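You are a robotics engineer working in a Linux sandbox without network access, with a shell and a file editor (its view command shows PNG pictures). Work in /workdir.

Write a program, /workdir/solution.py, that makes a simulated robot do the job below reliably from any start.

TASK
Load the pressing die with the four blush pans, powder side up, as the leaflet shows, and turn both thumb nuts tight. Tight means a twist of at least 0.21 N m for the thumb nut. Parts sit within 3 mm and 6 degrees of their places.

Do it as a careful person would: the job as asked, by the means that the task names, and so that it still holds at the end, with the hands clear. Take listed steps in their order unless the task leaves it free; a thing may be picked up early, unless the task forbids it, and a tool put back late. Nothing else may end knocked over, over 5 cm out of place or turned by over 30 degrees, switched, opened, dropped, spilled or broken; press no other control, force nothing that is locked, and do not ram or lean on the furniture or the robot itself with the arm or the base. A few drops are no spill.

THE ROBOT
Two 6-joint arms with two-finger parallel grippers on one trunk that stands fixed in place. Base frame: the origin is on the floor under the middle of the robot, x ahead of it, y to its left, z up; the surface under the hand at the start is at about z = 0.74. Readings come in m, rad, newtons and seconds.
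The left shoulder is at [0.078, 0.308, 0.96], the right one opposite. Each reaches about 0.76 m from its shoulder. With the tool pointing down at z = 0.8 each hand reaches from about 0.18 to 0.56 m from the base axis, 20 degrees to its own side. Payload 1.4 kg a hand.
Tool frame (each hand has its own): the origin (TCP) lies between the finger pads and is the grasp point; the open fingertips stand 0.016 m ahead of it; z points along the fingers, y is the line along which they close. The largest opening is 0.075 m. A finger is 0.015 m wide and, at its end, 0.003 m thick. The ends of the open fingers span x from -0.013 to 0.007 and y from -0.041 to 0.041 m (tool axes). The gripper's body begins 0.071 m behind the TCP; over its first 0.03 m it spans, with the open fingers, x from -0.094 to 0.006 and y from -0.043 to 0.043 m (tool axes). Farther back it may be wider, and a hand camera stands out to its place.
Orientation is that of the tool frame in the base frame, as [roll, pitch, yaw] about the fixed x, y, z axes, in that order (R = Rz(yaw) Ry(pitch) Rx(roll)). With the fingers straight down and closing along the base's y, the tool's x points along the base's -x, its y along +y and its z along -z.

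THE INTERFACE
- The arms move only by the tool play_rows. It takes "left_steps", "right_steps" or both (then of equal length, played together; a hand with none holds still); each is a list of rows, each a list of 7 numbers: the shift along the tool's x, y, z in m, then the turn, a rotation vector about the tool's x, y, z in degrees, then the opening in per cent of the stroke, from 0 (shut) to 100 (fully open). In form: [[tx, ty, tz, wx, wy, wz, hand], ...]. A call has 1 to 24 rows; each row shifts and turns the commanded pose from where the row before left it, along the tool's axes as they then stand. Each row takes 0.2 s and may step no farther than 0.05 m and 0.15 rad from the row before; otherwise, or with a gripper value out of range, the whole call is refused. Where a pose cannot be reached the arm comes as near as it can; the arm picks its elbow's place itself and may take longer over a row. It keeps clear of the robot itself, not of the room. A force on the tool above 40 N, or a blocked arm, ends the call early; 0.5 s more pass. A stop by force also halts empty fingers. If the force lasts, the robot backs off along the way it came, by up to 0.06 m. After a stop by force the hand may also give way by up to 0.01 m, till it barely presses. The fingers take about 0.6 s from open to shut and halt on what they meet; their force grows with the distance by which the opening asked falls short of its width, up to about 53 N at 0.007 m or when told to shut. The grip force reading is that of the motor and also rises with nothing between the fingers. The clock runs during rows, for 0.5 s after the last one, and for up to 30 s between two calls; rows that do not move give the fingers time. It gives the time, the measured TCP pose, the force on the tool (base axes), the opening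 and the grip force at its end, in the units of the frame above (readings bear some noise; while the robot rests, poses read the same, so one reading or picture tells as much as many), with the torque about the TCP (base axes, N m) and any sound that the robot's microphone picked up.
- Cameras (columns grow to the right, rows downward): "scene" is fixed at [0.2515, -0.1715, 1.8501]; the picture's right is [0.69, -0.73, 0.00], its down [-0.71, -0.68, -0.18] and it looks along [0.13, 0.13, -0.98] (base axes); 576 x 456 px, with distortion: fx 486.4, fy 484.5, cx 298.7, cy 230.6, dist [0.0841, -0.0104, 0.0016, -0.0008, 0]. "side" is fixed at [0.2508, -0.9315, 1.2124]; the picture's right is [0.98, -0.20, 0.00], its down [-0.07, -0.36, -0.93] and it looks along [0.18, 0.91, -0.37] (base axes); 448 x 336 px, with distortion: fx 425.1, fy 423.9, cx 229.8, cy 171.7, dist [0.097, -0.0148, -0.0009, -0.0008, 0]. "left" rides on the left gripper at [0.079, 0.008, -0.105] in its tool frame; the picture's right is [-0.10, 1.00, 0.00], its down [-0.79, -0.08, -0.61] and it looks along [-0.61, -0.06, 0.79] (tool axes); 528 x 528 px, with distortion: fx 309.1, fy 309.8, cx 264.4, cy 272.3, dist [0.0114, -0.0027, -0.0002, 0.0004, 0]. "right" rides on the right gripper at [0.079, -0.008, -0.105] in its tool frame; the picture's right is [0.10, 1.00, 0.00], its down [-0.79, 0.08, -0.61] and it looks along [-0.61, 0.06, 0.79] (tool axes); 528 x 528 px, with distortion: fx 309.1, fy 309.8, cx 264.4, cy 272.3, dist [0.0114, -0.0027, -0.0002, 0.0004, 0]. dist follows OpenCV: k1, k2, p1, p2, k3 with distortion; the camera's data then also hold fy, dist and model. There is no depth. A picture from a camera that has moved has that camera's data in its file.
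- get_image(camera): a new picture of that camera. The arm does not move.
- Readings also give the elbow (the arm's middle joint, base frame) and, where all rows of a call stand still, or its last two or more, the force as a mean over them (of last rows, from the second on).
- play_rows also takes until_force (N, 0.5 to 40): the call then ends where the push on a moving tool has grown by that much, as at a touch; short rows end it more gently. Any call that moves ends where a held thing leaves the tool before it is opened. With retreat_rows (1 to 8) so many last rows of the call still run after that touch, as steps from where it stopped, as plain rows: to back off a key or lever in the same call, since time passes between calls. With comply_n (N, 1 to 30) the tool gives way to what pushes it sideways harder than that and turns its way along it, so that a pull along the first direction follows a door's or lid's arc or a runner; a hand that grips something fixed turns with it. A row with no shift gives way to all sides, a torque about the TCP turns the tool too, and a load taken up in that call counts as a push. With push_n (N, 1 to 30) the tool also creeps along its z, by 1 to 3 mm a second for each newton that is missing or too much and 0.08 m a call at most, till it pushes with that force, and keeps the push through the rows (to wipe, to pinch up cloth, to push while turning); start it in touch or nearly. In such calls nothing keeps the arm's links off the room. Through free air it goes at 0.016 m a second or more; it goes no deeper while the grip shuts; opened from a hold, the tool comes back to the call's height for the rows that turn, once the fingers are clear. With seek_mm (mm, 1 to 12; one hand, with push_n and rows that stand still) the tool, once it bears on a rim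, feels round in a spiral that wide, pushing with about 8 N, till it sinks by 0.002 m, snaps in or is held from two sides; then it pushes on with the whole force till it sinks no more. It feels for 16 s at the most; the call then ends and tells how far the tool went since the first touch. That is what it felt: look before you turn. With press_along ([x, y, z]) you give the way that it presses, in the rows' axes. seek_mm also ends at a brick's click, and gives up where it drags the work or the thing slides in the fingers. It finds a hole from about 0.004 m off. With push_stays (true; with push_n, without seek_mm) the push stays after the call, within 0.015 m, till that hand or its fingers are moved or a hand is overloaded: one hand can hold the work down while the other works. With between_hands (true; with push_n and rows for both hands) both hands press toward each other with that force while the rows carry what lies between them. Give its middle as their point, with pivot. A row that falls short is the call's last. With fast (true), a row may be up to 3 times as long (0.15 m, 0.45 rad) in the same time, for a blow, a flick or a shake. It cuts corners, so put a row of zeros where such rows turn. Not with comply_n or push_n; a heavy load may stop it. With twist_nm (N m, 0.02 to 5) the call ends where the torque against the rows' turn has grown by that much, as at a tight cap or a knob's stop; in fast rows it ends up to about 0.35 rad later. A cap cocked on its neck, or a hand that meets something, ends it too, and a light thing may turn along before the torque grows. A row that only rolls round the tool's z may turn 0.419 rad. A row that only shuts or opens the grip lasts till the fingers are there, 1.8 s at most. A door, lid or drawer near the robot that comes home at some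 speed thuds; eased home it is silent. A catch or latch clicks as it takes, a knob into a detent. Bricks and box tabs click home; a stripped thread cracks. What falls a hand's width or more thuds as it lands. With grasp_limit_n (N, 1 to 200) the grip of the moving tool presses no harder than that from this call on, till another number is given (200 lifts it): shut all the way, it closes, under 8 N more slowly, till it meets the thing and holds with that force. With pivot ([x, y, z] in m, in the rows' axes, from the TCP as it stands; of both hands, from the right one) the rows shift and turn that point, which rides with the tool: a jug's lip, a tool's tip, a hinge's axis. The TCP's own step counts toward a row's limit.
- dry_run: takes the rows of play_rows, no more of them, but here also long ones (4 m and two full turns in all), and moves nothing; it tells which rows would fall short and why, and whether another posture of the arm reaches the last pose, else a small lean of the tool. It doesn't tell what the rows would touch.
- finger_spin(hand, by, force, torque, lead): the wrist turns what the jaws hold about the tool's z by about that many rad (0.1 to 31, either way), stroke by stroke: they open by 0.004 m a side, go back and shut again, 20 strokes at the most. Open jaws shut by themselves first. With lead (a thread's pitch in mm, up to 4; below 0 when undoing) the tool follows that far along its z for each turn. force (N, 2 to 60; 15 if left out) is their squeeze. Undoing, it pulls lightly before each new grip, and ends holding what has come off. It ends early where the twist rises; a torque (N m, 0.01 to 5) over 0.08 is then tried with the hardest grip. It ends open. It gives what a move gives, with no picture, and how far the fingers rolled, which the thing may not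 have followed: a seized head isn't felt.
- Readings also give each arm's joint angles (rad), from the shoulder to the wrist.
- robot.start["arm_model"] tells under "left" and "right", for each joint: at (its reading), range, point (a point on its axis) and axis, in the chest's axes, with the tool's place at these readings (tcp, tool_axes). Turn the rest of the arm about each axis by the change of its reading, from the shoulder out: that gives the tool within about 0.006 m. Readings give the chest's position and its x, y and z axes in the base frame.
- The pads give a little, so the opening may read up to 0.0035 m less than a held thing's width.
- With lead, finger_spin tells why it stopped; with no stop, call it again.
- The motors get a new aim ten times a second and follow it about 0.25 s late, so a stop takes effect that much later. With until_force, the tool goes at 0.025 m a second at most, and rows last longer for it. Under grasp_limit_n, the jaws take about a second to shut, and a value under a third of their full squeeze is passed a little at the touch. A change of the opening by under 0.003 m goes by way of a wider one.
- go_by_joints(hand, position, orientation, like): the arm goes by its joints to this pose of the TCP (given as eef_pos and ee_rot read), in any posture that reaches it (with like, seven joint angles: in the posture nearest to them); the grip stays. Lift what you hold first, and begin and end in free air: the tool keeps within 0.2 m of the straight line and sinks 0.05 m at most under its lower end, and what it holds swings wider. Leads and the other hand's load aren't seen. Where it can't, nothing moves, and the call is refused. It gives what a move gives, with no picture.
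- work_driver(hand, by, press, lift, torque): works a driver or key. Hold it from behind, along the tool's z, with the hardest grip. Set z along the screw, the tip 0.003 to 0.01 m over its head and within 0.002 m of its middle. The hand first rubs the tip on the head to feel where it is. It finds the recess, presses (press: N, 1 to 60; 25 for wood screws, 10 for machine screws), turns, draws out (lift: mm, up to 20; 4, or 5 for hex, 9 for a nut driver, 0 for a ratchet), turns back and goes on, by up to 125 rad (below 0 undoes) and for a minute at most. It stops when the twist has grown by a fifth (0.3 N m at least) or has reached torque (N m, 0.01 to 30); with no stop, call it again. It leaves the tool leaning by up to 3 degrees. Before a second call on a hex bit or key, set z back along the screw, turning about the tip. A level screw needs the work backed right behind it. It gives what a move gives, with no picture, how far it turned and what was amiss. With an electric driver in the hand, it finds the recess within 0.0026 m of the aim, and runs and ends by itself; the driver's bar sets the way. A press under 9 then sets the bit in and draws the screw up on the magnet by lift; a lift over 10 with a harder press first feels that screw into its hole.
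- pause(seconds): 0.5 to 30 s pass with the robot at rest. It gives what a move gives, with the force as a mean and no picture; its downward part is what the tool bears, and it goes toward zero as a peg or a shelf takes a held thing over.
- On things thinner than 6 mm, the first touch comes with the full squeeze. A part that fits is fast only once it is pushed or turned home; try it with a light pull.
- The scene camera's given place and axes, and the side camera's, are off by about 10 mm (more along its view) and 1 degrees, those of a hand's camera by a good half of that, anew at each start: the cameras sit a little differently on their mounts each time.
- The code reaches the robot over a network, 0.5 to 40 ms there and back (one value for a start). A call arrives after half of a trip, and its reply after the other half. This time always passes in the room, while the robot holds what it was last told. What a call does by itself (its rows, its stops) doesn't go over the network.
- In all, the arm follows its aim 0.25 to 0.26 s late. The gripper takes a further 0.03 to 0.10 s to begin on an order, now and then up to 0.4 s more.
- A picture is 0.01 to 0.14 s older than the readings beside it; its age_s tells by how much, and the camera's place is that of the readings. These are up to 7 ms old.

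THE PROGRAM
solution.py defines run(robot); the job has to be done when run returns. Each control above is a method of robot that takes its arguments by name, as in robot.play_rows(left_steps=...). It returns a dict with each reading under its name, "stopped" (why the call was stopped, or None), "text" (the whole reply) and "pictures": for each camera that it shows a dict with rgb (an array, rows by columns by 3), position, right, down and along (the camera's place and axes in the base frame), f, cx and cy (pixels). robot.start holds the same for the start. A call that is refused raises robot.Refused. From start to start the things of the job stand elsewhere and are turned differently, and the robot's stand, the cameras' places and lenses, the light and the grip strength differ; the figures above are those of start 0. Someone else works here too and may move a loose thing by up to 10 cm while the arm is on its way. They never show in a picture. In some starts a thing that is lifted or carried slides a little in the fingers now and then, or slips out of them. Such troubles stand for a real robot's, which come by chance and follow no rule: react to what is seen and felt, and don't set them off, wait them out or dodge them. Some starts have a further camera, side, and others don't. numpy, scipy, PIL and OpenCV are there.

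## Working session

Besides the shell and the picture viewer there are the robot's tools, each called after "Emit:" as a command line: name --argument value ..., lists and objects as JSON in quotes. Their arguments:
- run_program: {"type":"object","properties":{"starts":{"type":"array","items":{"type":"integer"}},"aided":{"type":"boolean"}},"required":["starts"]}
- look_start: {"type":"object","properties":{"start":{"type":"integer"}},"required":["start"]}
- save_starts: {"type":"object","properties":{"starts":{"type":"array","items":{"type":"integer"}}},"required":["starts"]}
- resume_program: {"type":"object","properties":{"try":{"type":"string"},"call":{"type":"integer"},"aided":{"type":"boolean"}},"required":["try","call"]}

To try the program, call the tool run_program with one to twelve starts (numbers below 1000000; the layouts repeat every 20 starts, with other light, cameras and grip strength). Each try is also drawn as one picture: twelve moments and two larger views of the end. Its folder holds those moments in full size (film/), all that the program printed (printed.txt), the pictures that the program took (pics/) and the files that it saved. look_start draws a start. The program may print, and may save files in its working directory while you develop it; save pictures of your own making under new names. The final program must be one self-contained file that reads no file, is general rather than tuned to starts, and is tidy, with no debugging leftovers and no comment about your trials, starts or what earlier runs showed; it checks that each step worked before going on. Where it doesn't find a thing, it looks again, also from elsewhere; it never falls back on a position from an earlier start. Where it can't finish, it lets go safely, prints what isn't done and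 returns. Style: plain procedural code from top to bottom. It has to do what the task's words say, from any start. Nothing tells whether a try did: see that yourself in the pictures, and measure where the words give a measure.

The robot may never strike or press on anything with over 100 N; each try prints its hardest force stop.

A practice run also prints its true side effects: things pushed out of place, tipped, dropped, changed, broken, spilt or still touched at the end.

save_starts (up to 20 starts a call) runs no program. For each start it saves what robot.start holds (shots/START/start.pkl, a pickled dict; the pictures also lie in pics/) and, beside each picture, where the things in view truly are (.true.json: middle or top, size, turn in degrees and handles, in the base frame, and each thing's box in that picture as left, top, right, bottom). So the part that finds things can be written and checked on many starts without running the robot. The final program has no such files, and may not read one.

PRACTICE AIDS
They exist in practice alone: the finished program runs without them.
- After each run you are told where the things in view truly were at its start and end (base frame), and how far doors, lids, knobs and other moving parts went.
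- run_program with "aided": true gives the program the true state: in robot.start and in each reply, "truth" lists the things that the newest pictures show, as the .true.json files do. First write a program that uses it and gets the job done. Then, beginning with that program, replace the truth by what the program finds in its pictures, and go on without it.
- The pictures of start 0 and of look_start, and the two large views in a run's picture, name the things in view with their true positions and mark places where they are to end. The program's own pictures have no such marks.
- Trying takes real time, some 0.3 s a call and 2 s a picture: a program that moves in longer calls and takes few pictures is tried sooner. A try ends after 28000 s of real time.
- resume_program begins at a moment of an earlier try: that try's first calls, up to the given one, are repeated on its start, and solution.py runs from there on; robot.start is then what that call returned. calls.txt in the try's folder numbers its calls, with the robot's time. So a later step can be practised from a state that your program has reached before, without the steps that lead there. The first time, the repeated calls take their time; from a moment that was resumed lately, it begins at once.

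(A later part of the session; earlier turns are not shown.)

```bash
cd /workdir && cat src/75_nuts.py src/80_run.py
```

```text
# ---------------------------------------------------------------- the thumb nuts

PITCH, NUT_GAP, NEARLY_HOME = 0.00125, 0.048, 0.0018
SNUG, TIGHT = 0.17, 0.36


def round_post(T, yaw, G):
    """The tool pose of the grasp G on a nut at T, turned by this angle."""
    return T @ pose(R=turn(UP * yaw)) @ G


def sweep_of(world, hand, nut, T, G, margin):
    """The widest range of turns about a post (first and last, clockwise) through which the hand can hold the grasp G on a nut at T."""
    best, first = (0.0, 0.0), None
    for yaw in np.arange(180, -181, -6) * DEG:
        P = round_post(T, yaw, G)
        if strain(world[hand], [P, shifted(P, 0.02 * UP)], margin) is None or grip_room(world, P, NUT_GAP, [nut]) < 0.003:
            first = None
        else:
            first = yaw if first is None else first
            best = max(best, (first, yaw), key=lambda ends: ends[0] - ends[1])
    excess = max(best[0] - best[1] - 140 * DEG, 0) / 2
    return best[0] - excess, best[1] + excess


def swing(world, hand, T, G, first, last, step=0.14, **options):
    """Take the tool round the post from one turn to another, ending gently."""
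    yaws = np.linspace(first, last, int(abs(last - first) / step) + 2)
    yaws = [*yaws[1:-1], 0.3 * yaws[-2] + 0.7 * last, last]
    return play(world, hand, [readings_for(world[hand], round_post(T, yaw, G))[0] for yaw in yaws], **options)


def yaw_of(T, near):
    return near + wrap(np.arctan2(T[1, 0], T[0, 0]) - near)


def twist_on(world, hand, T):
    """The twist with which the hand turns the nut at T home."""
    arm = world[hand]
    return world["reply"][hand + "_wrist_torque"][2] + np.cross(arm["T"][:3, 3] - T[:3, 3], arm["force"])[2]


def post_frame(world, seat, lift):
    return pose(seat_pose(world, seat)[:3, 3] + lift * UP)


def see_nut(world, hand, nut, seat, may_move=False):
    """Measure how far above its seat the nut is; False if the pictures don't show it square on its post."""
    for attempt, spread in enumerate((0.001, 0.002, 0.002)[:2 + may_move]):
        set_body(world, nut, post_frame(world, seat, seat["lift"]), [0.0002, 0.0002, spread, 0.003, 0.003, 0], world["die"])
        unsure = [world["pressure bar"]] * (seat["lift"] < NEARLY_HOME - 0.0003)
        shot = look(world, hand, unsure) if attempt < 2 else look_at(world, hand, place(nut)[:3, 3], unsure)
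        if shot is not None and shot["placed"] and measure(world, shot, [nut], (6, 4, 2.5), 0.5):
            seat["lift"] = float(off_seat(world, nut, seat)[0][2])
            print(" nut", round(nut["match"], 2), mm(seat["lift"]))  #dbg
            return True
    print("no nut", nut.get("match"))  #dbg
    return False


def start_nut(world, hand, seat):
    """Set the held nut on its post with a first turn, and run it down."""
    nut = world[hand]["load"]
    spin = inverse(spun_toward(pose(), np.cross(nut["T"][1, :3], UP)))
    for margin in (0.012, 0.007, 0.003):
        first, last = sweep_of(world, hand, nut, post_frame(world, seat, 0.005), spin @ inverse(nut["T"]), margin)
        if first - last > 0.7:
            break
    if first > last:
        seat["T"][:3, :3] = place(world["die"])[:3, :3].T @ turn(UP * first) @ spin[:3, :3]
    if carry_over(world, hand, seat) and lower(world, hand, seat):
        seat["lift"] = float(off_seat(world, nut, seat)[0][2])
        if first > last:
            swing(world, hand, post_frame(world, seat, seat["lift"] - 0.002), spin @ inverse(nut["T"]), first, last, twist_nm=0.25)
        let_go(world, hand)
        withdraw(world, hand)
        thread_nut(world, hand, nut, seat)


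def thread_nut(world, hand, nut, seat):
    """Run a nut that is thought to sit on its post down the thread; it counts as missing if that fails."""
    seat["thing"] = nut
    if not (see_nut(world, hand, nut, seat, may_move=True) and run_down(world, seat)):
        attach(world, nut, None)
        nut["known"], seat["thing"] = False, None
    return nut["known"]


def straddle(world, seat):
    """Bring the open fingers of the hand that can turn it best round a nut; gives the hand, its grasp and its sweep, or None."""
    T, options = post_frame(world, seat, seat["lift"]), []
    for hand, lean in itertools.product(HANDS, np.arange(12, 49, 6) * DEG):
        G = round_grasp("thumb nut", 0.0, lean)
        first, last = sweep_of(world, hand, seat["thing"], T, G, 0.008)
        options.append((first - last - lean + 0.3 * (hand == world["working"]), hand, G, first, last))
    _, hand, G, first, last = max(options, key=lambda option: option[0])
    print("straddle", hand, hl(G), first / DEG, last / DEG)  #dbg
    set_opening(world, hand, NUT_GAP)
    if first - last < 0.3 or not work_with(world, hand) or not travel(world, hand, hover(round_post(T, first, G), 0.7)):
        return None
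    come_down(world, hand, seat, G, first)
    return hand, G, first, last


def come_down(world, hand, seat, G, yaw):
    look(world, hand)
    float_to(world, hand, round_post(post_frame(world, seat, seat["lift"]), yaw, G), 0.005)


def grip_nut(world, hand, seat, G, yaw, squeeze):
    """Shut the fingers on a nut; where they miss it or ride on its top, they come down on it anew. False if they can't grip it."""
    arm = world[hand]
    for _ in range(3):
        P = round_post(post_frame(world, seat, seat["lift"]), yaw, G)
        if apart(arm["T"], P)[0] < 0.006:
            open_to(world, hand, 0.0, grasp_limit_n=squeeze)
            if abs(arm["gap"] - 2 * HALF["thumb nut"][0]) < 0.005:
                return True
        print("nut missed", mm((arm["T"] - P)[:3, 3]), mm(arm["gap"]))  #dbg
        open_to(world, hand, NUT_GAP)
        float_to(world, hand, shifted(arm["T"], 0.015 * UP))
        float_to(world, hand, hover(P, 0.6))
        come_down(world, hand, seat, G, yaw)
    return False


def run_down(world, seat):
    """Turn a nut, with a light grip, till it is nearly home; False if it isn't seen to go down its thread."""
    hold = straddle(world, seat)
    if hold is None:
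        return False
    hand, G, first, last = hold
    for _ in range(60):
        if not see_nut(world, hand, seat["thing"], seat) and seat["lift"] > 0.006 or seat["lift"] < NEARLY_HOME + 0.0002:
            break
        if not grip_nut(world, hand, seat, G, first, 20.0):
            break
        T, end = post_frame(world, seat, seat["lift"]), max(last, first - 2 * np.pi * (seat["lift"] - NEARLY_HOME) / PITCH)
        if swing(world, hand, shifted(T, -0.001 * UP), G, first, end, twist_nm=0.25):
            # It binds: turn it back with the hand.
            glide(world, hand, round_post(T, first, G), 0.02)
            open_to(world, hand, NUT_GAP)
        else:
            seat["lift"] -= float(PITCH * (first - end) / (2 * np.pi))
            open_to(world, hand, NUT_GAP)
            swing(world, hand, T, G, end, first, hold=1)
        allow_for_lag(world[hand])
    withdraw(world, hand)
    return seat["lift"] < 0.004


def stroke(world, hand, seat, G, first, last, twist):
    """Turn the gripped nut, in small steps once it bears, till it holds against this twist; gives the turn at which the hand ends."""
    T, yaw, felt, free = post_frame(world, seat, seat["lift"]), first, 0.0, twist <= SNUG
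    while yaw > last + 0.01 and seat["twist"] < twist:
        if free and yaw < first and felt < 0.11:
            free = not swing(world, hand, T, G, yaw, last, 0.06, twist_nm=0.25)
            yaw = last if free else yaw_of(world[hand]["T"] @ inverse(G), yaw)
        else:
            step = 0.04 if felt > 0.11 or yaw == first else 0.1
            swing(world, hand, T, G, yaw, yaw - step)
            yaw, free = yaw - step, free and felt < 0.11
        felt, before = twist_on(world, hand, T), felt
        seat["twist"] = min(felt, before)
        print(" t %.2f" % felt)  #dbg
    return yaw


def tighten(world, seat, twist, back_off=0.0):
    """Turn a nut on till it holds against this twist, then back by an angle; notes the twist that it holds."""
    hold = straddle(world, seat)
    if hold is None:
        return
    hand, G, first, last = hold
    seat["twist"], yaw = 0.0, first
    for _ in range(int(18 / (first - last)) + 1):
        see_nut(world, hand, seat["thing"], seat)
        if not grip_nut(world, hand, seat, G, first, 200.0):
            break
        yaw = stroke(world, hand, seat, G, first, last, twist)
        if seat["twist"] >= twist:
            break
        open_to(world, hand, NUT_GAP)
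        swing(world, hand, post_frame(world, seat, seat["lift"]), G, yaw, first, hold=1)
    print("tightened", round(seat["twist"], 2), mm(seat["lift"]))  #dbg
    if back_off and seat["twist"] >= twist:
        T, seat["twist"] = post_frame(world, seat, seat["lift"]), 0.0
        while back_off > 0.01:
            if yaw > first - 0.01:
                open_to(world, hand, NUT_GAP)
                swing(world, hand, T, G, first, last, hold=1)
                if not grip_nut(world, hand, seat, G, last, 200.0):
                    break
                yaw = last
            step = min(back_off, first - yaw)
            swing(world, hand, T, G, yaw, yaw + step)
            yaw, back_off = yaw + step, back_off - step
    open_to(world, hand, NUT_GAP)
    withdraw(world, hand)


# ---------------------------------------------------------------- the job

def loose_parts(world, kind):
    return [thing for thing in lying_about(world) if thing["kind"] == kind and thing["parent"] is None]


def open_seats(world, kind):
    return [seat for seat in world["seats"] if seat["kind"] == kind and seat["thing"] is None]


def nearer_hand(point):
    return HANDS[int(point[1] < 0)]


def look_again(world, thing):
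    """Look at a thing from nearby."""
    hand = nearer_hand(place(thing)[:3, 3])
    work_with(world, hand)
    shot = look_at(world, hand, place(thing)[:3, 3], [thing])
    if shot is not None and shot["placed"]:
        review(world, shot, thing)
        take_stock(world, shot)


def found_seated(world, shot, thing, seat):
    """Whether the picture shows that a missing part has landed on this seat; then it is noted there."""
    if seat["kind"] != "thumb nut":
        return likeness(world, shot, thing, seat_pose(world, seat), 0.001) > 0.7 and check_seat(world, shot, thing, seat)
    score, seat["lift"] = max((likeness(world, shot, thing, post_frame(world, seat, 0.002 * k), 0.001), 0.002 * k) for k in range(6))
    return score > 0.8 and thread_nut(world, shot["name"], thing, seat)


def search(world, thing):
    """Look for a missing part, till one of its kind is at hand: where it was last, then from above, on the die and all over the table."""
    last, die = np.append(place(thing)[:2, 3], BOARD_TOP), apply(place(world["die"]), [0, 0, 0.03])
    hands = (nearer_hand(last), other_hand(nearer_hand(last)))
    views = [(hands[0], last), ("scene", None), (hands[0], die), (hands[1], die)]
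    views += [(hand, k) for hand in hands[::-1] for k in range(len(OUTLOOKS))]
    print("search", thing["kind"], last)  #dbg
    for name, where in views:
        if name == "scene":
            shot = look(world, name) if all(park(world, hand) for hand in HANDS) else None
        else:
            work_with(world, name)
            shot = look_over(world, name, where) if np.ndim(where) == 0 else look_at(world, name, where, distance=0.27)
        if shot is not None and shot["placed"]:
            if name in HANDS and any(found_seated(world, shot, thing, seat) for seat in open_seats(world, thing["kind"])):
                return True
            take_stock(world, shot)
            if loose_parts(world, thing["kind"]):
                return True
    return False


def bring(world, seat):
    """One attempt to fetch a part of the seat's kind and seat it, to put it where it can be gripped better, or to clear the way to it."""
    thing = min(loose_parts(world, seat["kind"]), key=lambda thing: thing["times given up"] - place(thing)[1, 3])
    for _ in range(4):
        grasp = approach(world, thing, seat if thing["kind"] == seat["kind"] else None)
        if grasp is None or not grasp["in the way"]:
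            break
        thing = grasp["in the way"][0]
        print("in the way", thing["kind"])  #dbg
    if grasp is None or grasp["in the way"]:
        if thing["known"]:
            thing["times given up"] += 1
            look_again(world, thing)
        return
    hand = grasp["hand"]
    for _ in range(2 if pick_up(world, thing, grasp) and thing["kind"] == seat["kind"] else 0):
        held = thing["T"]
        way = way_in(world, hand, thing, inverse(held), world[hand]["width"], seat_pose(world, seat), -0.002)
        if way is None:
            break
        seat["T"] = inverse(place(world["die"])) @ way[1]
        if seat["kind"] == "thumb nut":
            start_nut(world, hand, seat)
        else:
            insert(world, hand, seat)
        if not holding(world, hand) or apart(held, thing["T"])[1] < 0.1:
            break
    free_hand(world, hand)


def fill(world, kind):
    """Fill the seats of one kind; False if that can't be done."""
    for _ in range(10 + 4 * len(open_seats(world, kind))):
        missing = [thing for thing in world["things"] if thing["kind"] == kind and not thing["known"]]
        if not open_seats(world, kind):
            break
        if missing and not search(world, min(missing, key=lambda thing: apart(place(thing), place(world["die"]))[0])):
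            break
        if loose_parts(world, kind):
            bring(world, open_seats(world, kind)[0])
    return not open_seats(world, kind)


def clamp(world):
    """Tighten the nuts in turn. The first one to bear levers the bar's other end up, so it is eased till the second bears too."""
    near, far = world["seats"][-2:]
    tighten(world, far, SNUG, back_off=110 * DEG)
    tighten(world, near, SNUG)
    for seat in (far, near, far):
        tighten(world, seat, TIGHT)
    for seat in (near, far):
        if seat["twist"] < TIGHT:
            tighten(world, seat, TIGHT)


def load_die(world):
    for kind, *_ in STACK:
        if not fill(world, kind):
            return
    clamp(world)


def finish(world):
    """Take the hands away and tell what isn't done."""
    for hand in sorted(HANDS, key=lambda hand: hand != world["working"]):
        park(world, hand)
    undone = [f"{len(open_seats(world, kind))} x {kind} not in place" for kind, *_ in STACK if open_seats(world, kind)]
    undone += ["a thumb nut isn't tight" for seat in world["seats"][-2:] if seat["thing"] is not None and seat["twist"] < 0.25]
    if undone:
        print("Not done: " + "; ".join(undone))
    else:
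        print("The die is loaded; the nuts held %.2f and %.2f N m." % tuple(seat["twist"] for seat in world["seats"][-2:]))


def run(robot):
    world = new_world(robot)
    world["seats"] = new_seats()
    for hand in HANDS:
        park(world, hand)
    take_stock(world, look(world, "scene"))
    for hand in HANDS[::-1]:
        work_with(world, hand)
        for k in range(len(OUTLOOKS)):
            shot = look_over(world, hand, k)
            if shot is not None:
                take_stock(world, shot)
    if world["die"]["known"]:
        load_die(world)
    finish(world)
```

```bash
cd /workdir && cat src/30_belief.py src/50_motion.py src/55_look.py
```

```text
# ---------------------------------------------------------------- where things are
# One Kalman filter holds the errors of both arms, the mounts of the cameras and the pose of every part.
# A body is a dict; its pose "T" is given in its parent (a hand, the die), or in the base frame.

EYE = {"left": ([0.0793, 0.008, -0.1048], [-0.4962, -0.5479, 1.6013]), "right": ([0.0793, -0.008, -0.1048], [-0.5331, -0.4841, 1.4153])}
LINK_MASSES = np.array([1.2, 0.85, 0.46, 0.36, 0.7])
LEAST_SPARE = 0.0012
# An arm's errors: joint offsets, joint give per N m, shift and turn of its root, and a slow drift of the tool.
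ARM_ERRORS = np.array([0] * 6 + [0, 0.6, 1.2, 4.5, 15, 15] + [0, 0, 0, 0, -17, 0] + [0] * 6) / 1000
ARM_SPREAD = np.array([15, 15, 15, 65, 20, 45] + [0.01, 0.5, 0.8, 3, 8, 8] + [20, 5, 5, 7, 8, 7] + [0.8] * 3 + [2.5] * 3) / 1000


def twisted(t):
    return pose(t[:3], turn(t[3:]))


def twist_of(T):
    return np.concatenate([T[:3, 3], turn_vector(T[:3, :3])])


def adjoint(T):
    A = np.zeros((6, 6))
    A[:3, :3] = A[3:, 3:] = T[:3, :3]
    A[:3, 3:] = np.cross(T[:3, 3], T[:3, :3].T).T
    return A


def gravity_torques(hand, q):
    T, points, axes = forward(hand, q)
    middles = np.vstack([(points[1:4] + points[2:5]) / 2, points[4], apply(T, [-0.04, 0, -0.1])])
    carried = (np.arange(1, 6) >= np.arange(6)[:, None]) * LINK_MASSES
    lever = carried @ middles - carried.sum(1)[:, None] * points
    return 9.81 * (lever[:, 0] * axes[:, 1] - lever[:, 1] * axes[:, 0])


def root_error(arm):
    root = pose(arm_root(arm["hand"]))
    return root @ twisted(arm["errors"][12:18]) @ inverse(root)


def stretch(arm, points):
    """The line from shoulder to knuckle: its direction, the length it has to spare, and a measure of its error.

    The arm falls short along this line by that measure over the spare length."""
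    line = points[3] - points[1]
    error = (apply(root_error(arm), points[3]) - points[3]) @ unit(line)
    return unit(line), UPPER_ARM + FOREARM - np.linalg.norm(line) + LEAST_SPARE, error * (error + 2 * LEAST_SPARE) / 4


def true_links(arm, q):
    """True tool pose, joint points and joint axes at these joint readings."""
    e, B = arm["errors"], root_error(arm)
    T, points, axes = forward(arm["hand"], q + e[:6] + e[6:12] * gravity_torques(arm["hand"], q))
    way, spare, error = stretch(arm, points)
    return B @ shifted(T, -way * error / spare) @ twisted(e[18:]), apply(B, points), axes @ B[:3, :3].T


def readings_for(arm, T):
    """Joint readings that truly put the tool at T, and how far within the arm's range they lie (m; below zero, out of it)."""
    hand, e = arm["hand"], arm["errors"]
    T = inverse(root_error(arm)) @ T @ inverse(twisted(e[18:]))
    q, spare = joints_for(hand, T)
    way, _, error = stretch(arm, forward(hand, q)[1])
    spare, least = spare + LEAST_SPARE, 2 * np.sqrt(max(error, 0))
    kept = max((max(spare, least) + np.sqrt(max(spare, least) ** 2 - 4 * error + 1e-12)) / 2, 2 * LEAST_SPARE)
    q = joints_for(hand, shifted(T, (spare - kept) * way))[0] - e[:6]
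    q = q - e[6:12] * gravity_torques(hand, q)
    return q, min(spare - max(least, 0.002) - 0.005, 0.2 * (np.minimum(q - JOINT_LOW, JOINT_HIGH - q).min() - 0.04))


def place(body):
    return body["T"] if body["parent"] is None else place(body["parent"]) @ body["T"]


def add_body(world, kind, T, spread, parent=None):
    n = len(world["P"])
    body = {"kind": kind, "T": T, "parent": parent, "slot": slice(n, n + len(spread)), "known": False,
            "score": 0.0, "sharpness": 0.0, "lead": 0.0, "times put down": 0, "times given up": 0}
    world["P"] = block_diag(world["P"], np.diag(np.square(spread)))
    world["bodies"].append(body)
    return body


def new_world(robot):
    start = robot.start
    world = {"robot": robot, "P": np.zeros((0, 0)), "bodies": [], "cameras": {}, "grey": {}, "random": np.random.default_rng(0),
             "failed grasps": [], "working": None}
    for hand in HANDS:
        arm = world[hand] = add_body(world, "arm", None, ARM_SPREAD)
        arm.update(hand=hand, errors=ARM_ERRORS.copy(), q=joints_for(hand, read_pose(start, hand))[0], aim=read_pose(start, hand),
                   opening=100.0, load=None)
        world["cameras"][hand] = add_body(world, "camera", pose(EYE[hand][0], turn(EYE[hand][1])), [0.005, 0.005, 0.009] + [0.025] * 3, arm)
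    world["cameras"]["scene"] = add_body(world, "camera", stated_pose(start["pictures"]["scene"]), [0.012, 0.012, 0.025] + [0.018] * 3)
    take_readings(world, start)
    for hand in HANDS:
        G = (adjoint(inverse(world[hand]["T"])) @ sensitivity(world, world[hand]))[:3]
        absorb(world, G, np.zeros((3, 3)), np.diag(1 / np.square([0.003, 0.006, 0.003])), np.zeros(3))
    kinds = ["board", "die", *PLATES, "tray"] + [kind for kind, count in SMALL_PARTS.items() for _ in range(count)]
    world["things"] = [add_body(world, kind, pose(), [1.0] * 6) for kind in kinds]
    world.update({thing["kind"]: thing for thing in world["things"] if thing["kind"] not in SMALL_PARTS})
    return world


def read_pose(reply, hand):
    return pose(reply[hand + "_eef_pos"], Rotation.from_euler("xyz", reply[hand + "_ee_rot"]).as_matrix())


def take_readings(world, reply):
    """Follow the arms; the farther one has moved, the less is known of its drift."""
    world["reply"], P = reply, world["P"]
    for hand in HANDS:
        arm = world[hand]
        q = joints_for(hand, read_pose(reply, hand))[0]
        kept = np.exp(-np.linalg.norm(q - arm["q"]) / 0.8)
        drift = slice(arm["slot"].stop - 6, arm["slot"].stop)
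        P[drift] *= kept
        P[:, drift] *= kept
        P[drift, drift] += (1 - kept ** 2) * np.diag(ARM_SPREAD[18:] ** 2)
        arm["errors"][18:] *= kept
        arm.update(q=q, read=read_pose(reply, hand), gap=reply[hand + "_finger_gap"], T=true_links(arm, q)[0],
                   force=np.array(reply.get(hand + "_mean force", reply[hand + "_wrist_force"])))


def sensitivity(world, body):
    """How the body moves in the base frame with each number of the filter."""
    J = np.zeros((6, len(world["P"]))) if body["parent"] is None else sensitivity(world, body["parent"])
    if body["kind"] == "arm":
        T, points, axes = true_links(body, body["q"])
        joints = np.vstack([np.cross(points, axes).T, axes.T])
        J[:, body["slot"]] = np.hstack([joints, joints * gravity_torques(body["hand"], body["q"]),
                                        adjoint(pose(arm_root(body["hand"]))), adjoint(T)])
    else:
        J[:, body["slot"]] = adjoint(place(body))
    return J


def relative_sensitivity(world, bodies, viewer):
    J = sensitivity(world, viewer)
    return np.vstack([adjoint(inverse(place(body))) @ (sensitivity(world, body) - J) for body in bodies])


def nudge(world, change):
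    for body in world["bodies"]:
        if body["kind"] == "arm":
            body["errors"] = body["errors"] + change[body["slot"]]
            body["T"] = true_links(body, body["q"])[0]
        else:
            body["T"] = body["T"] @ twisted(change[body["slot"]])


def absorb(world, G, floor, H, pull):
    """Kalman update with a measurement of G x that has the information H and a systematic error of covariance floor."""
    PG = world["P"] @ G.T
    gain = PG @ np.linalg.inv(np.eye(len(G)) + H @ (G @ PG + floor))
    nudge(world, gain @ pull)
    P = world["P"] - gain @ H @ PG.T
    world["P"] = (P + P.T) / 2


def set_body(world, body, T, spread, parent=None, seen_from=None):
    """Start a body afresh at T; when a camera has seen it there, it shares that camera's error."""
    body.update(T=T if parent is None else inverse(place(parent)) @ T, parent=parent, known=True)
    rows = np.zeros((6, len(world["P"])))
    if seen_from is not None:
        rows = adjoint(inverse(T)) @ (sensitivity(world, seen_from) - (0 if parent is None else sensitivity(world, parent)))
    replace_rows(world, body, rows)
    loosen(world, body, spread)


def replace_rows(world, body, rows):
    F = np.eye(len(world["P"]))
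    F[body["slot"]] = rows
    world["P"] = F @ world["P"] @ F.T


def attach(world, body, parent):
    """From now on the body moves with this parent (None: with nothing)."""
    T, J = place(body), sensitivity(world, body)
    body.update(T=T if parent is None else inverse(place(parent)) @ T, parent=parent)
    replace_rows(world, body, adjoint(inverse(T)) @ (J - (0 if parent is None else sensitivity(world, parent))))


def loosen(world, body, spread):
    """The body may have moved by about so much, along and about its own axes."""
    last = slice(body["slot"].stop - 6, body["slot"].stop)
    world["P"][last, last] += np.diag(np.square(spread))


def lying_about(world, without=()):
    """The known things that no hand holds."""
    return [thing for thing in world["things"] if thing["known"] and not any(thing is other for other in without)
            and not any(thing is world[hand]["load"] for hand in HANDS)]


def ground_height(world, xy, without=()):
    """Height of what lies level beneath these points, the posts aside."""
    z = np.full(xy.shape[:-1], TABLE)
    for thing in lying_about(world, without):
        T = place(thing)
        if thing["kind"] not in SMALL_PARTS and thing["kind"] != "tray":
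            local = (xy - T[:2, 3]) @ T[:2, :2]
            if np.all(np.abs(local) < HALF[thing["kind"]][:2], axis=-1).any():
                for solid in SHAPES[thing["kind"]][:2]:
                    z = np.where(outside_flat(solid, local, False) < 0, np.maximum(z, T[2, 3] + solid["z"][1]), z)
    return z


def before_leaflet(world, points):
    """How far points lie before or beside the leaflet, which leans back behind the board."""
    x, y, z = np.moveaxis(apply(inverse(place(world["board"])), points), -1, 0)
    return np.maximum(0.163 + 0.35 * z - x, np.abs(y) - 0.2)


def at_rest(world, thing, T):
    """The pose lowered or raised till the thing rests on what is beneath it."""
    points = apply(T, SURFACE[thing["kind"]])
    return shifted(T, UP * np.max(ground_height(world, points[:, :2], [thing]) - points[:, 2]))


# ---------------------------------------------------------------- moving the arms

@functools.lru_cache(maxsize=None)
def gripper_points(gap):
    blocks = finger_blocks(gap)
    return np.vstack([skin(block, 0.004 if k % 5 < 2 else 0.012) for k, block in enumerate(blocks)]
                     + [skin(block, 0.01) for block in housing_blocks(gap)])


def room(world, points, without=(), floor=True):
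    """Least distance of points from the things about, the leaflet behind the board, the robot's stand and (if floor) table and board."""
    least = min(before_leaflet(world, points).min() if world["board"]["known"] else 1.0,
                np.maximum(points[:, 0] - 0.18, points[:, 2] - 0.87).min(), points[:, 2].min() - TABLE if floor else 1.0, 0.04)
    points = points[points[:, 2] < 0.93]
    for thing in lying_about(world, without):
        local = apply(inverse(place(thing)), points)
        local = local[(np.abs(local[:, :2]) < HALF[thing["kind"]][:2] + max(least, 0)).all(1)]
        for solid in SHAPES[thing["kind"]] if floor or thing["kind"] != "board" else RAILS:
            low = local[local[:, 2] < solid["z"][1] + max(least, 0)]
            if len(low):
                least = min(least, outside(solid, low).min())
    return least


def between_arms(world, hand, points):
    """Least distance of points from the other arm."""
    other = world[other_hand(hand)]
    cloud = np.vstack([skin(block, 0.025) for block in arm_blocks(other, other["q"], other["gap"])])
    if other["load"] is not None:
        cloud = np.vstack([cloud, apply(place(other["load"]), SURFACE[other["load"]["kind"]])])
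    return cKDTree(cloud).query(points, distance_upper_bound=0.1)[0].min()


def play(world, hand, path, hold=0, **options):
    """Lead an arm's aim through joint readings; gives why it was stopped, or None."""
    arm = world[hand]
    poses = [arm["aim"]]
    for T in [forward(hand, q)[0] for q in path]:
        distance, angle = apart(poses[-1], T)
        count = int(max(distance / 0.048, angle / 0.145)) + 1
        poses += [blend(poses[-1], T, (k + 1) / count) for k in range(count)]
    poses += poses[-1:] * hold
    for first in range(0, len(poses) - 1, 24):
        part = poses[first:first + 25]
        steps = [twist_of(inverse(A) @ B) for A, B in zip(part, part[1:])]
        rows = [[*map(float, step[:3]), *map(float, step[3:] / DEG), arm["opening"]] for step in steps]
        try:
            reply = world["robot"].play_rows(**{hand + "_steps": rows}, **options)
        except world["robot"].Refused as refusal:
            print("A move was refused:", refusal)
            return "refused"
        take_readings(world, reply)
        arm["aim"] = part[-1]
        stopped = reply["stopped"] or ("out of reach" if "out of reach" in reply["text"] else None)
        if stopped:
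            print("stopped", stopped[:100])  #dbg
            if "left the tool" in stopped and arm["load"] is not None:
                lose(world, hand)
            arm["aim"] = arm["read"]
            return stopped
    return None


def aimed_joints(arm):
    return joints_for(arm["hand"], arm["aim"])[0]


def glide(world, hand, T, step=0.008, hold=0, **options):
    """Move the tool in a straight line to the true pose T."""
    arm = world[hand]
    A = true_links(arm, aimed_joints(arm))[0]
    distance, angle = apart(A, T)
    count = int(max(distance, angle / 6, abs(readings_for(arm, T)[0][2] - aimed_joints(arm)[2]) / 6) / step) + 1
    return play(world, hand, [readings_for(arm, blend(A, T, (k + 1) / count))[0] for k in range(count)], hold, **options)


def allow_for_lag(arm, share=0.5):
    """In free air, what the tool lacks to its aim is sag and friction; the next moves make up for a share of it."""
    arm["aim"] = blend(arm["aim"], arm["read"], share)


def float_to(world, hand, T, step=0.008):
    """Glide to a pose in free air and come to rest there."""
    glide(world, hand, T, step, hold=1)
    allow_for_lag(world[hand])


def settle(world, hand, T, within=0.0008, tries=3):
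    for _ in range(tries):
        if apart(world[hand]["T"], T)[0] < within or apart(world[hand]["aim"], world[hand]["read"])[0] > 0.005:
            break
        allow_for_lag(world[hand], 0.7)
        glide(world, hand, T, 0.001)


def swing_path(hand, stops, pace):
    """Joint readings along the stops, starting and ending gently."""
    stops = np.array(stops)
    dense = np.vstack([stops[:1]] + [np.linspace(a, b, 13)[1:] for a, b in zip(stops, stops[1:])])
    poses = [forward(hand, q)[0] for q in dense]
    length = np.cumsum([0] + [max(np.array(apart(A, B)) / [1, 3]) + 1e-9 for A, B in zip(poses, poses[1:])])
    count = int(length[-1] / pace) + 3
    speed = np.minimum(np.minimum(np.arange(count), np.arange(count)[::-1]) + 0.7, 2.7)
    return np.column_stack([np.interp(length[-1] * np.cumsum(speed) / speed.sum(), length, joint) for joint in dense.T])


def raised(arm, T, z):
    """Joint readings for a pose lifted to this height, drawn toward the shoulder as far as the reach needs."""
    inward = unit((arm_root(arm["hand"]) - T[:3, 3]) * [1, 1, 0])
    T = shifted(T, UP * max(z - T[2, 3], 0))
    for back in np.arange(0, 0.2, 0.005):
        q, spare = readings_for(arm, shifted(T, back * inward))
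        if spare > 0:
            return q
    return np.clip(readings_for(arm, T)[0], JOINT_LOW + [0.05, 0.05, 0.55, 0.05, 0.05, 0.05], JOINT_HIGH - 0.05)


def travel(world, hand, T):
    """Take the tool to the true pose T by the lowest way that is clear; False if there is none, or the arm was stopped."""
    arm = world[hand]
    load, start, goal = arm["load"], aimed_joints(arm), raised(arm, T, 0)
    points = gripper_points(round(max(arm["gap"], arm["opening"] * STROKE / 100), 3))[::2]
    if load is not None:
        points = np.vstack([points, apply(load["T"], SURFACE[load["kind"]][::2])])
    ends = [true_links(arm, q)[0] for q in (arm["q"], goal)]
    at_ends = [room(world, apply(E, points)) for E in ends]
    for z in (0, 0.8, 0.82, 0.85, 0.88, 0.91, 0.95, 1.0):
        stops = [start, raised(arm, ends[0], z), raised(arm, ends[1], z), goal]
        poses = [true_links(arm, q)[0] for q in swing_path(hand, stops, 0.012)]
        needed = [min(0.016, *(min(free - 0.002, 0.004) + 0.2 * np.hypot(*(E - P)[:2, 3]) for free, E in zip(at_ends, ends)))
                  for P in poses]
        if all(room(world, apply(P, points)) > need for P, need in zip(poses, needed)):
            path = swing_path(hand, stops, 0.04 if load is None else 0.025)
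            swept = [skin(block, 0.04) for q in path[::2] for block in arm_blocks(arm, q, arm["gap"])[-7:]]
            if between_arms(world, hand, np.vstack(swept + [apply(P, points[::20]) for P in poses])) > 0.02:
                stopped = play(world, hand, path, hold=2)
                allow_for_lag(arm)
                return not stopped
    print("no way", hand, T[:3, 3], at_ends)  #dbg
    return False


def set_opening(world, hand, gap):
    world[hand]["opening"] = float(np.clip(100 * gap / STROKE, 0, 100))


def open_to(world, hand, gap, **options):
    set_opening(world, hand, gap)
    play(world, hand, [], hold=4, **options)


def park(world, hand):
    """Swing an arm out to its side, clear of the other one and of the scene camera's view."""
    T = pose([0.2, 0.54 * SIDE[hand], 1.0], tool_axes(50 * DEG * SIDE[hand], 0))
    return apart(world[hand]["T"], T)[0] < 0.04 or travel(world, hand, T)


# ---------------------------------------------------------------- looking

# Tool poses from which a hand's camera overlooks its side of the table: x, y, z, heading, lean, opening.
OUTLOOKS = [(0.44, 0.16, 0.94, -10, 12, 0.075), (0.48, 0.3, 0.92, -35, 20, 0.04), (0.53, 0.22, 0.91, 0, 28, 0.015),
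            (0.44, 0.02, 0.91, 25, 22, 0.075), (0.3, 0.14, 0.94, -10, 0, 0.015), (0.4, 0.36, 1.02, 0, 8, 0.075)]


def doubt(world, shot, body):
    """By how many pixels a body may lie off its expected place in the picture."""
    G = relative_sensitivity(world, [body], shot["camera"])
    M = inverse(place(shot["camera"])) @ place(body)
    points = apply(inverse(M), corners((-0.1, 0.1), (-0.1, 0.05), [0.22])) if body["kind"] == "board" else SURFACE[body["kind"]][::20]
    rates = pixel_rates(shot["lens"], M, points)
    return np.median(np.sqrt(np.einsum("mij,jk,mik->m", rates, G @ world["P"] @ G.T, rates)))


def find_fingers(world, shot):
    """Learn from its own fingers how a hand's camera is mounted."""
    arm = world[shot["name"]]
    if not arm["known"]:
        shot["robot"][:] = 9.0
        arm["known"] = find_again(world, shot, [arm], enough=0.8)
        mask_robot(world, shot)
    elif arm["load"] is None:
        measure(world, shot, [arm], enough=0.7)


def look(world, name, without=()):
    """Take a picture, and learn from the board, the die and the plates in it where its camera is."""
    for again in (False, True):
        if again and name in HANDS:
            play(world, name, [], hold=2)
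        shot = new_shot(world, name, world["robot"].get_image(camera=name)["pictures"][name])
        if name in HANDS:
            loosen(world, world[name], (1 + 5 * again) * np.array([0.0005] * 3 + [0.0015] * 3))
            find_fingers(world, shot)
        if not world["board"]["known"]:
            shot["placed"] = find_board(world, shot)
            break
        marks = [thing for thing in lying_about(world, without) if thing["kind"] in ("board", "die", *PLATES)]
        dd = doubt(world, shot, world["board"])  #dbg
        fit = measure if doubt(world, shot, world["board"]) < 4.5 and not again else find_again
        shot["placed"] = any(fit(world, shot, some, reaches=(7, 4, 2.5), overall=0.55) for some in [marks] + again * [marks[:2]])
        print("look", name, "doubt %.1f" % dd, [(b["kind"][:3], None if b.get("match") is None else round(float(b["match"]), 2)) for b in marks])  #dbg
        if shot["placed"] or sum(len(visible_edges(world, shot, mark, place(mark))) for mark in marks) < 60:
            break
        print("unplaced", name, again)  #dbg
    if shot["placed"]:
        learn_grey(world, shot)
    return shot


def sharpness(world, shot, thing):
    """Pixels per metre with which the picture shows a thing; 0 if much of it is hidden, or a pan's powder."""
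    T = place(thing)
    eye = apply(inverse(T), place(shot["camera"])[:3, 3])
    seen = in_sight(world, shot, apply(T, own_edges(shot, thing["kind"], T)[:, :3]), [thing])
    return shot["lens"][0] / np.linalg.norm(eye) if seen.mean() > 0.8 and (thing["kind"] != "blush pan" or unit(eye)[2] > 0.3) else 0.0


def spun_toward(T, way):
    """The pose turned about its own z, so that its x points as near as it can along this way."""
    local = way @ T[:3, :3]
    return T @ pose(R=turn(UP * np.arctan2(local[1], local[0])))


def review(world, shot, thing):
    """Recognise a thing anew where it is thought to lie; it counts as missing if it isn't there."""
    kind, before = thing["kind"], place(thing)
    if kind in PLATES and misfit(world, shot, thing, before, SLIDE[kind])[0] < 5 and measure(world, shot, [thing], (6, 4, 2.5), 0.6):
        return True
    score, T, lead = recognise(world, shot, thing, before[:3, 3], np.arctan2(before[1, 0], before[0, 0]), [before])
    print("review", thing["kind"], round(score, 2), (T[:3, 3] * 1000).round(1), T[:3, 2].round(2), round(lead, 2))  #dbg
    stayed = thing["sharpness"] > 700 and apart(before, T)[0] < (0.02 if kind in PLATES else 0.005) and before[:3, 2] @ T[:3, 2] > 0.9
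    thing["known"] = score > score_needed(world, kind, T) - (0.45 if stayed else 0.1)
    if thing["known"]:
        adopt(world, shot, thing, max(score, stayed * thing["score"]), spun_toward(T, before[:3, 0]) if kind in SMALL_PARTS else T, lead)
    return thing["known"]


def take_stock(world, shot):
    """Note what a picture shows of the loose things: those it shows better than before, or not in their place, and missing ones."""
    if shot["placed"]:
        for thing in lying_about(world):
            if thing["kind"] in (*SMALL_PARTS, *PLATES) and thing["parent"] is None:
                sharp = sharpness(world, shot, thing)
                plain = sharp > (700 if shot["name"] in HANDS else 0)
                if sharp > 1.3 * thing["sharpness"] or plain and likeness(world, shot, thing, place(thing), 0.002) < 0.6:
                    review(world, shot, thing)
        find_missing(world, shot, [*PLATES, "tray", *SMALL_PARTS])


def look_over(world, hand, k):
    """Look over the table from an outlook; several of them also show how this arm and its camera err."""
    x, y, z, heading, lean, gap = OUTLOOKS[k]
    set_opening(world, hand, gap)
    T = pose([x, y * SIDE[hand], z], tool_axes(heading * DEG * SIDE[hand], lean * DEG))
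    return look(world, hand) if travel(world, hand, T) else None


def viewpoint(world, hand, point, distance):
    """A free tool pose from which the hand's camera looks down on a point; None if there is none."""
    arm, out, options = world[hand], point - arm_root(hand), []
    for heading, lean, farther in itertools.product(np.arange(-90, 91, 15) * DEG, np.arange(-5, 46, 10) * DEG, (0, 0.03, 0.07, 0.12)):
        R = tool_axes(np.arctan2(out[1], out[0]) + heading, lean)
        T = pose(point - R @ apply(world["cameras"][hand]["T"], (distance + farther) * unit([0, -0.42, 1])), R)
        if readings_for(arm, T)[1] > 0.003:
            options.append((abs(heading) + 2 * abs(lean - 15 * DEG) + 15 * farther, T))
    for _, T in sorted(options, key=lambda option: option[0]):
        body = np.vstack([skin(block, 0.03) for block in arm_blocks(arm, readings_for(arm, T)[0], arm["gap"])])
        if grip_room(world, T, arm["gap"], ()) > 0.015 and between_arms(world, hand, body) > 0.03:
            return T
    return None


def look_at(world, hand, point, without=(), distance=0.2):
    T = viewpoint(world, hand, point, distance)
    return look(world, hand, without) if T is not None and travel(world, hand, T) else None
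```

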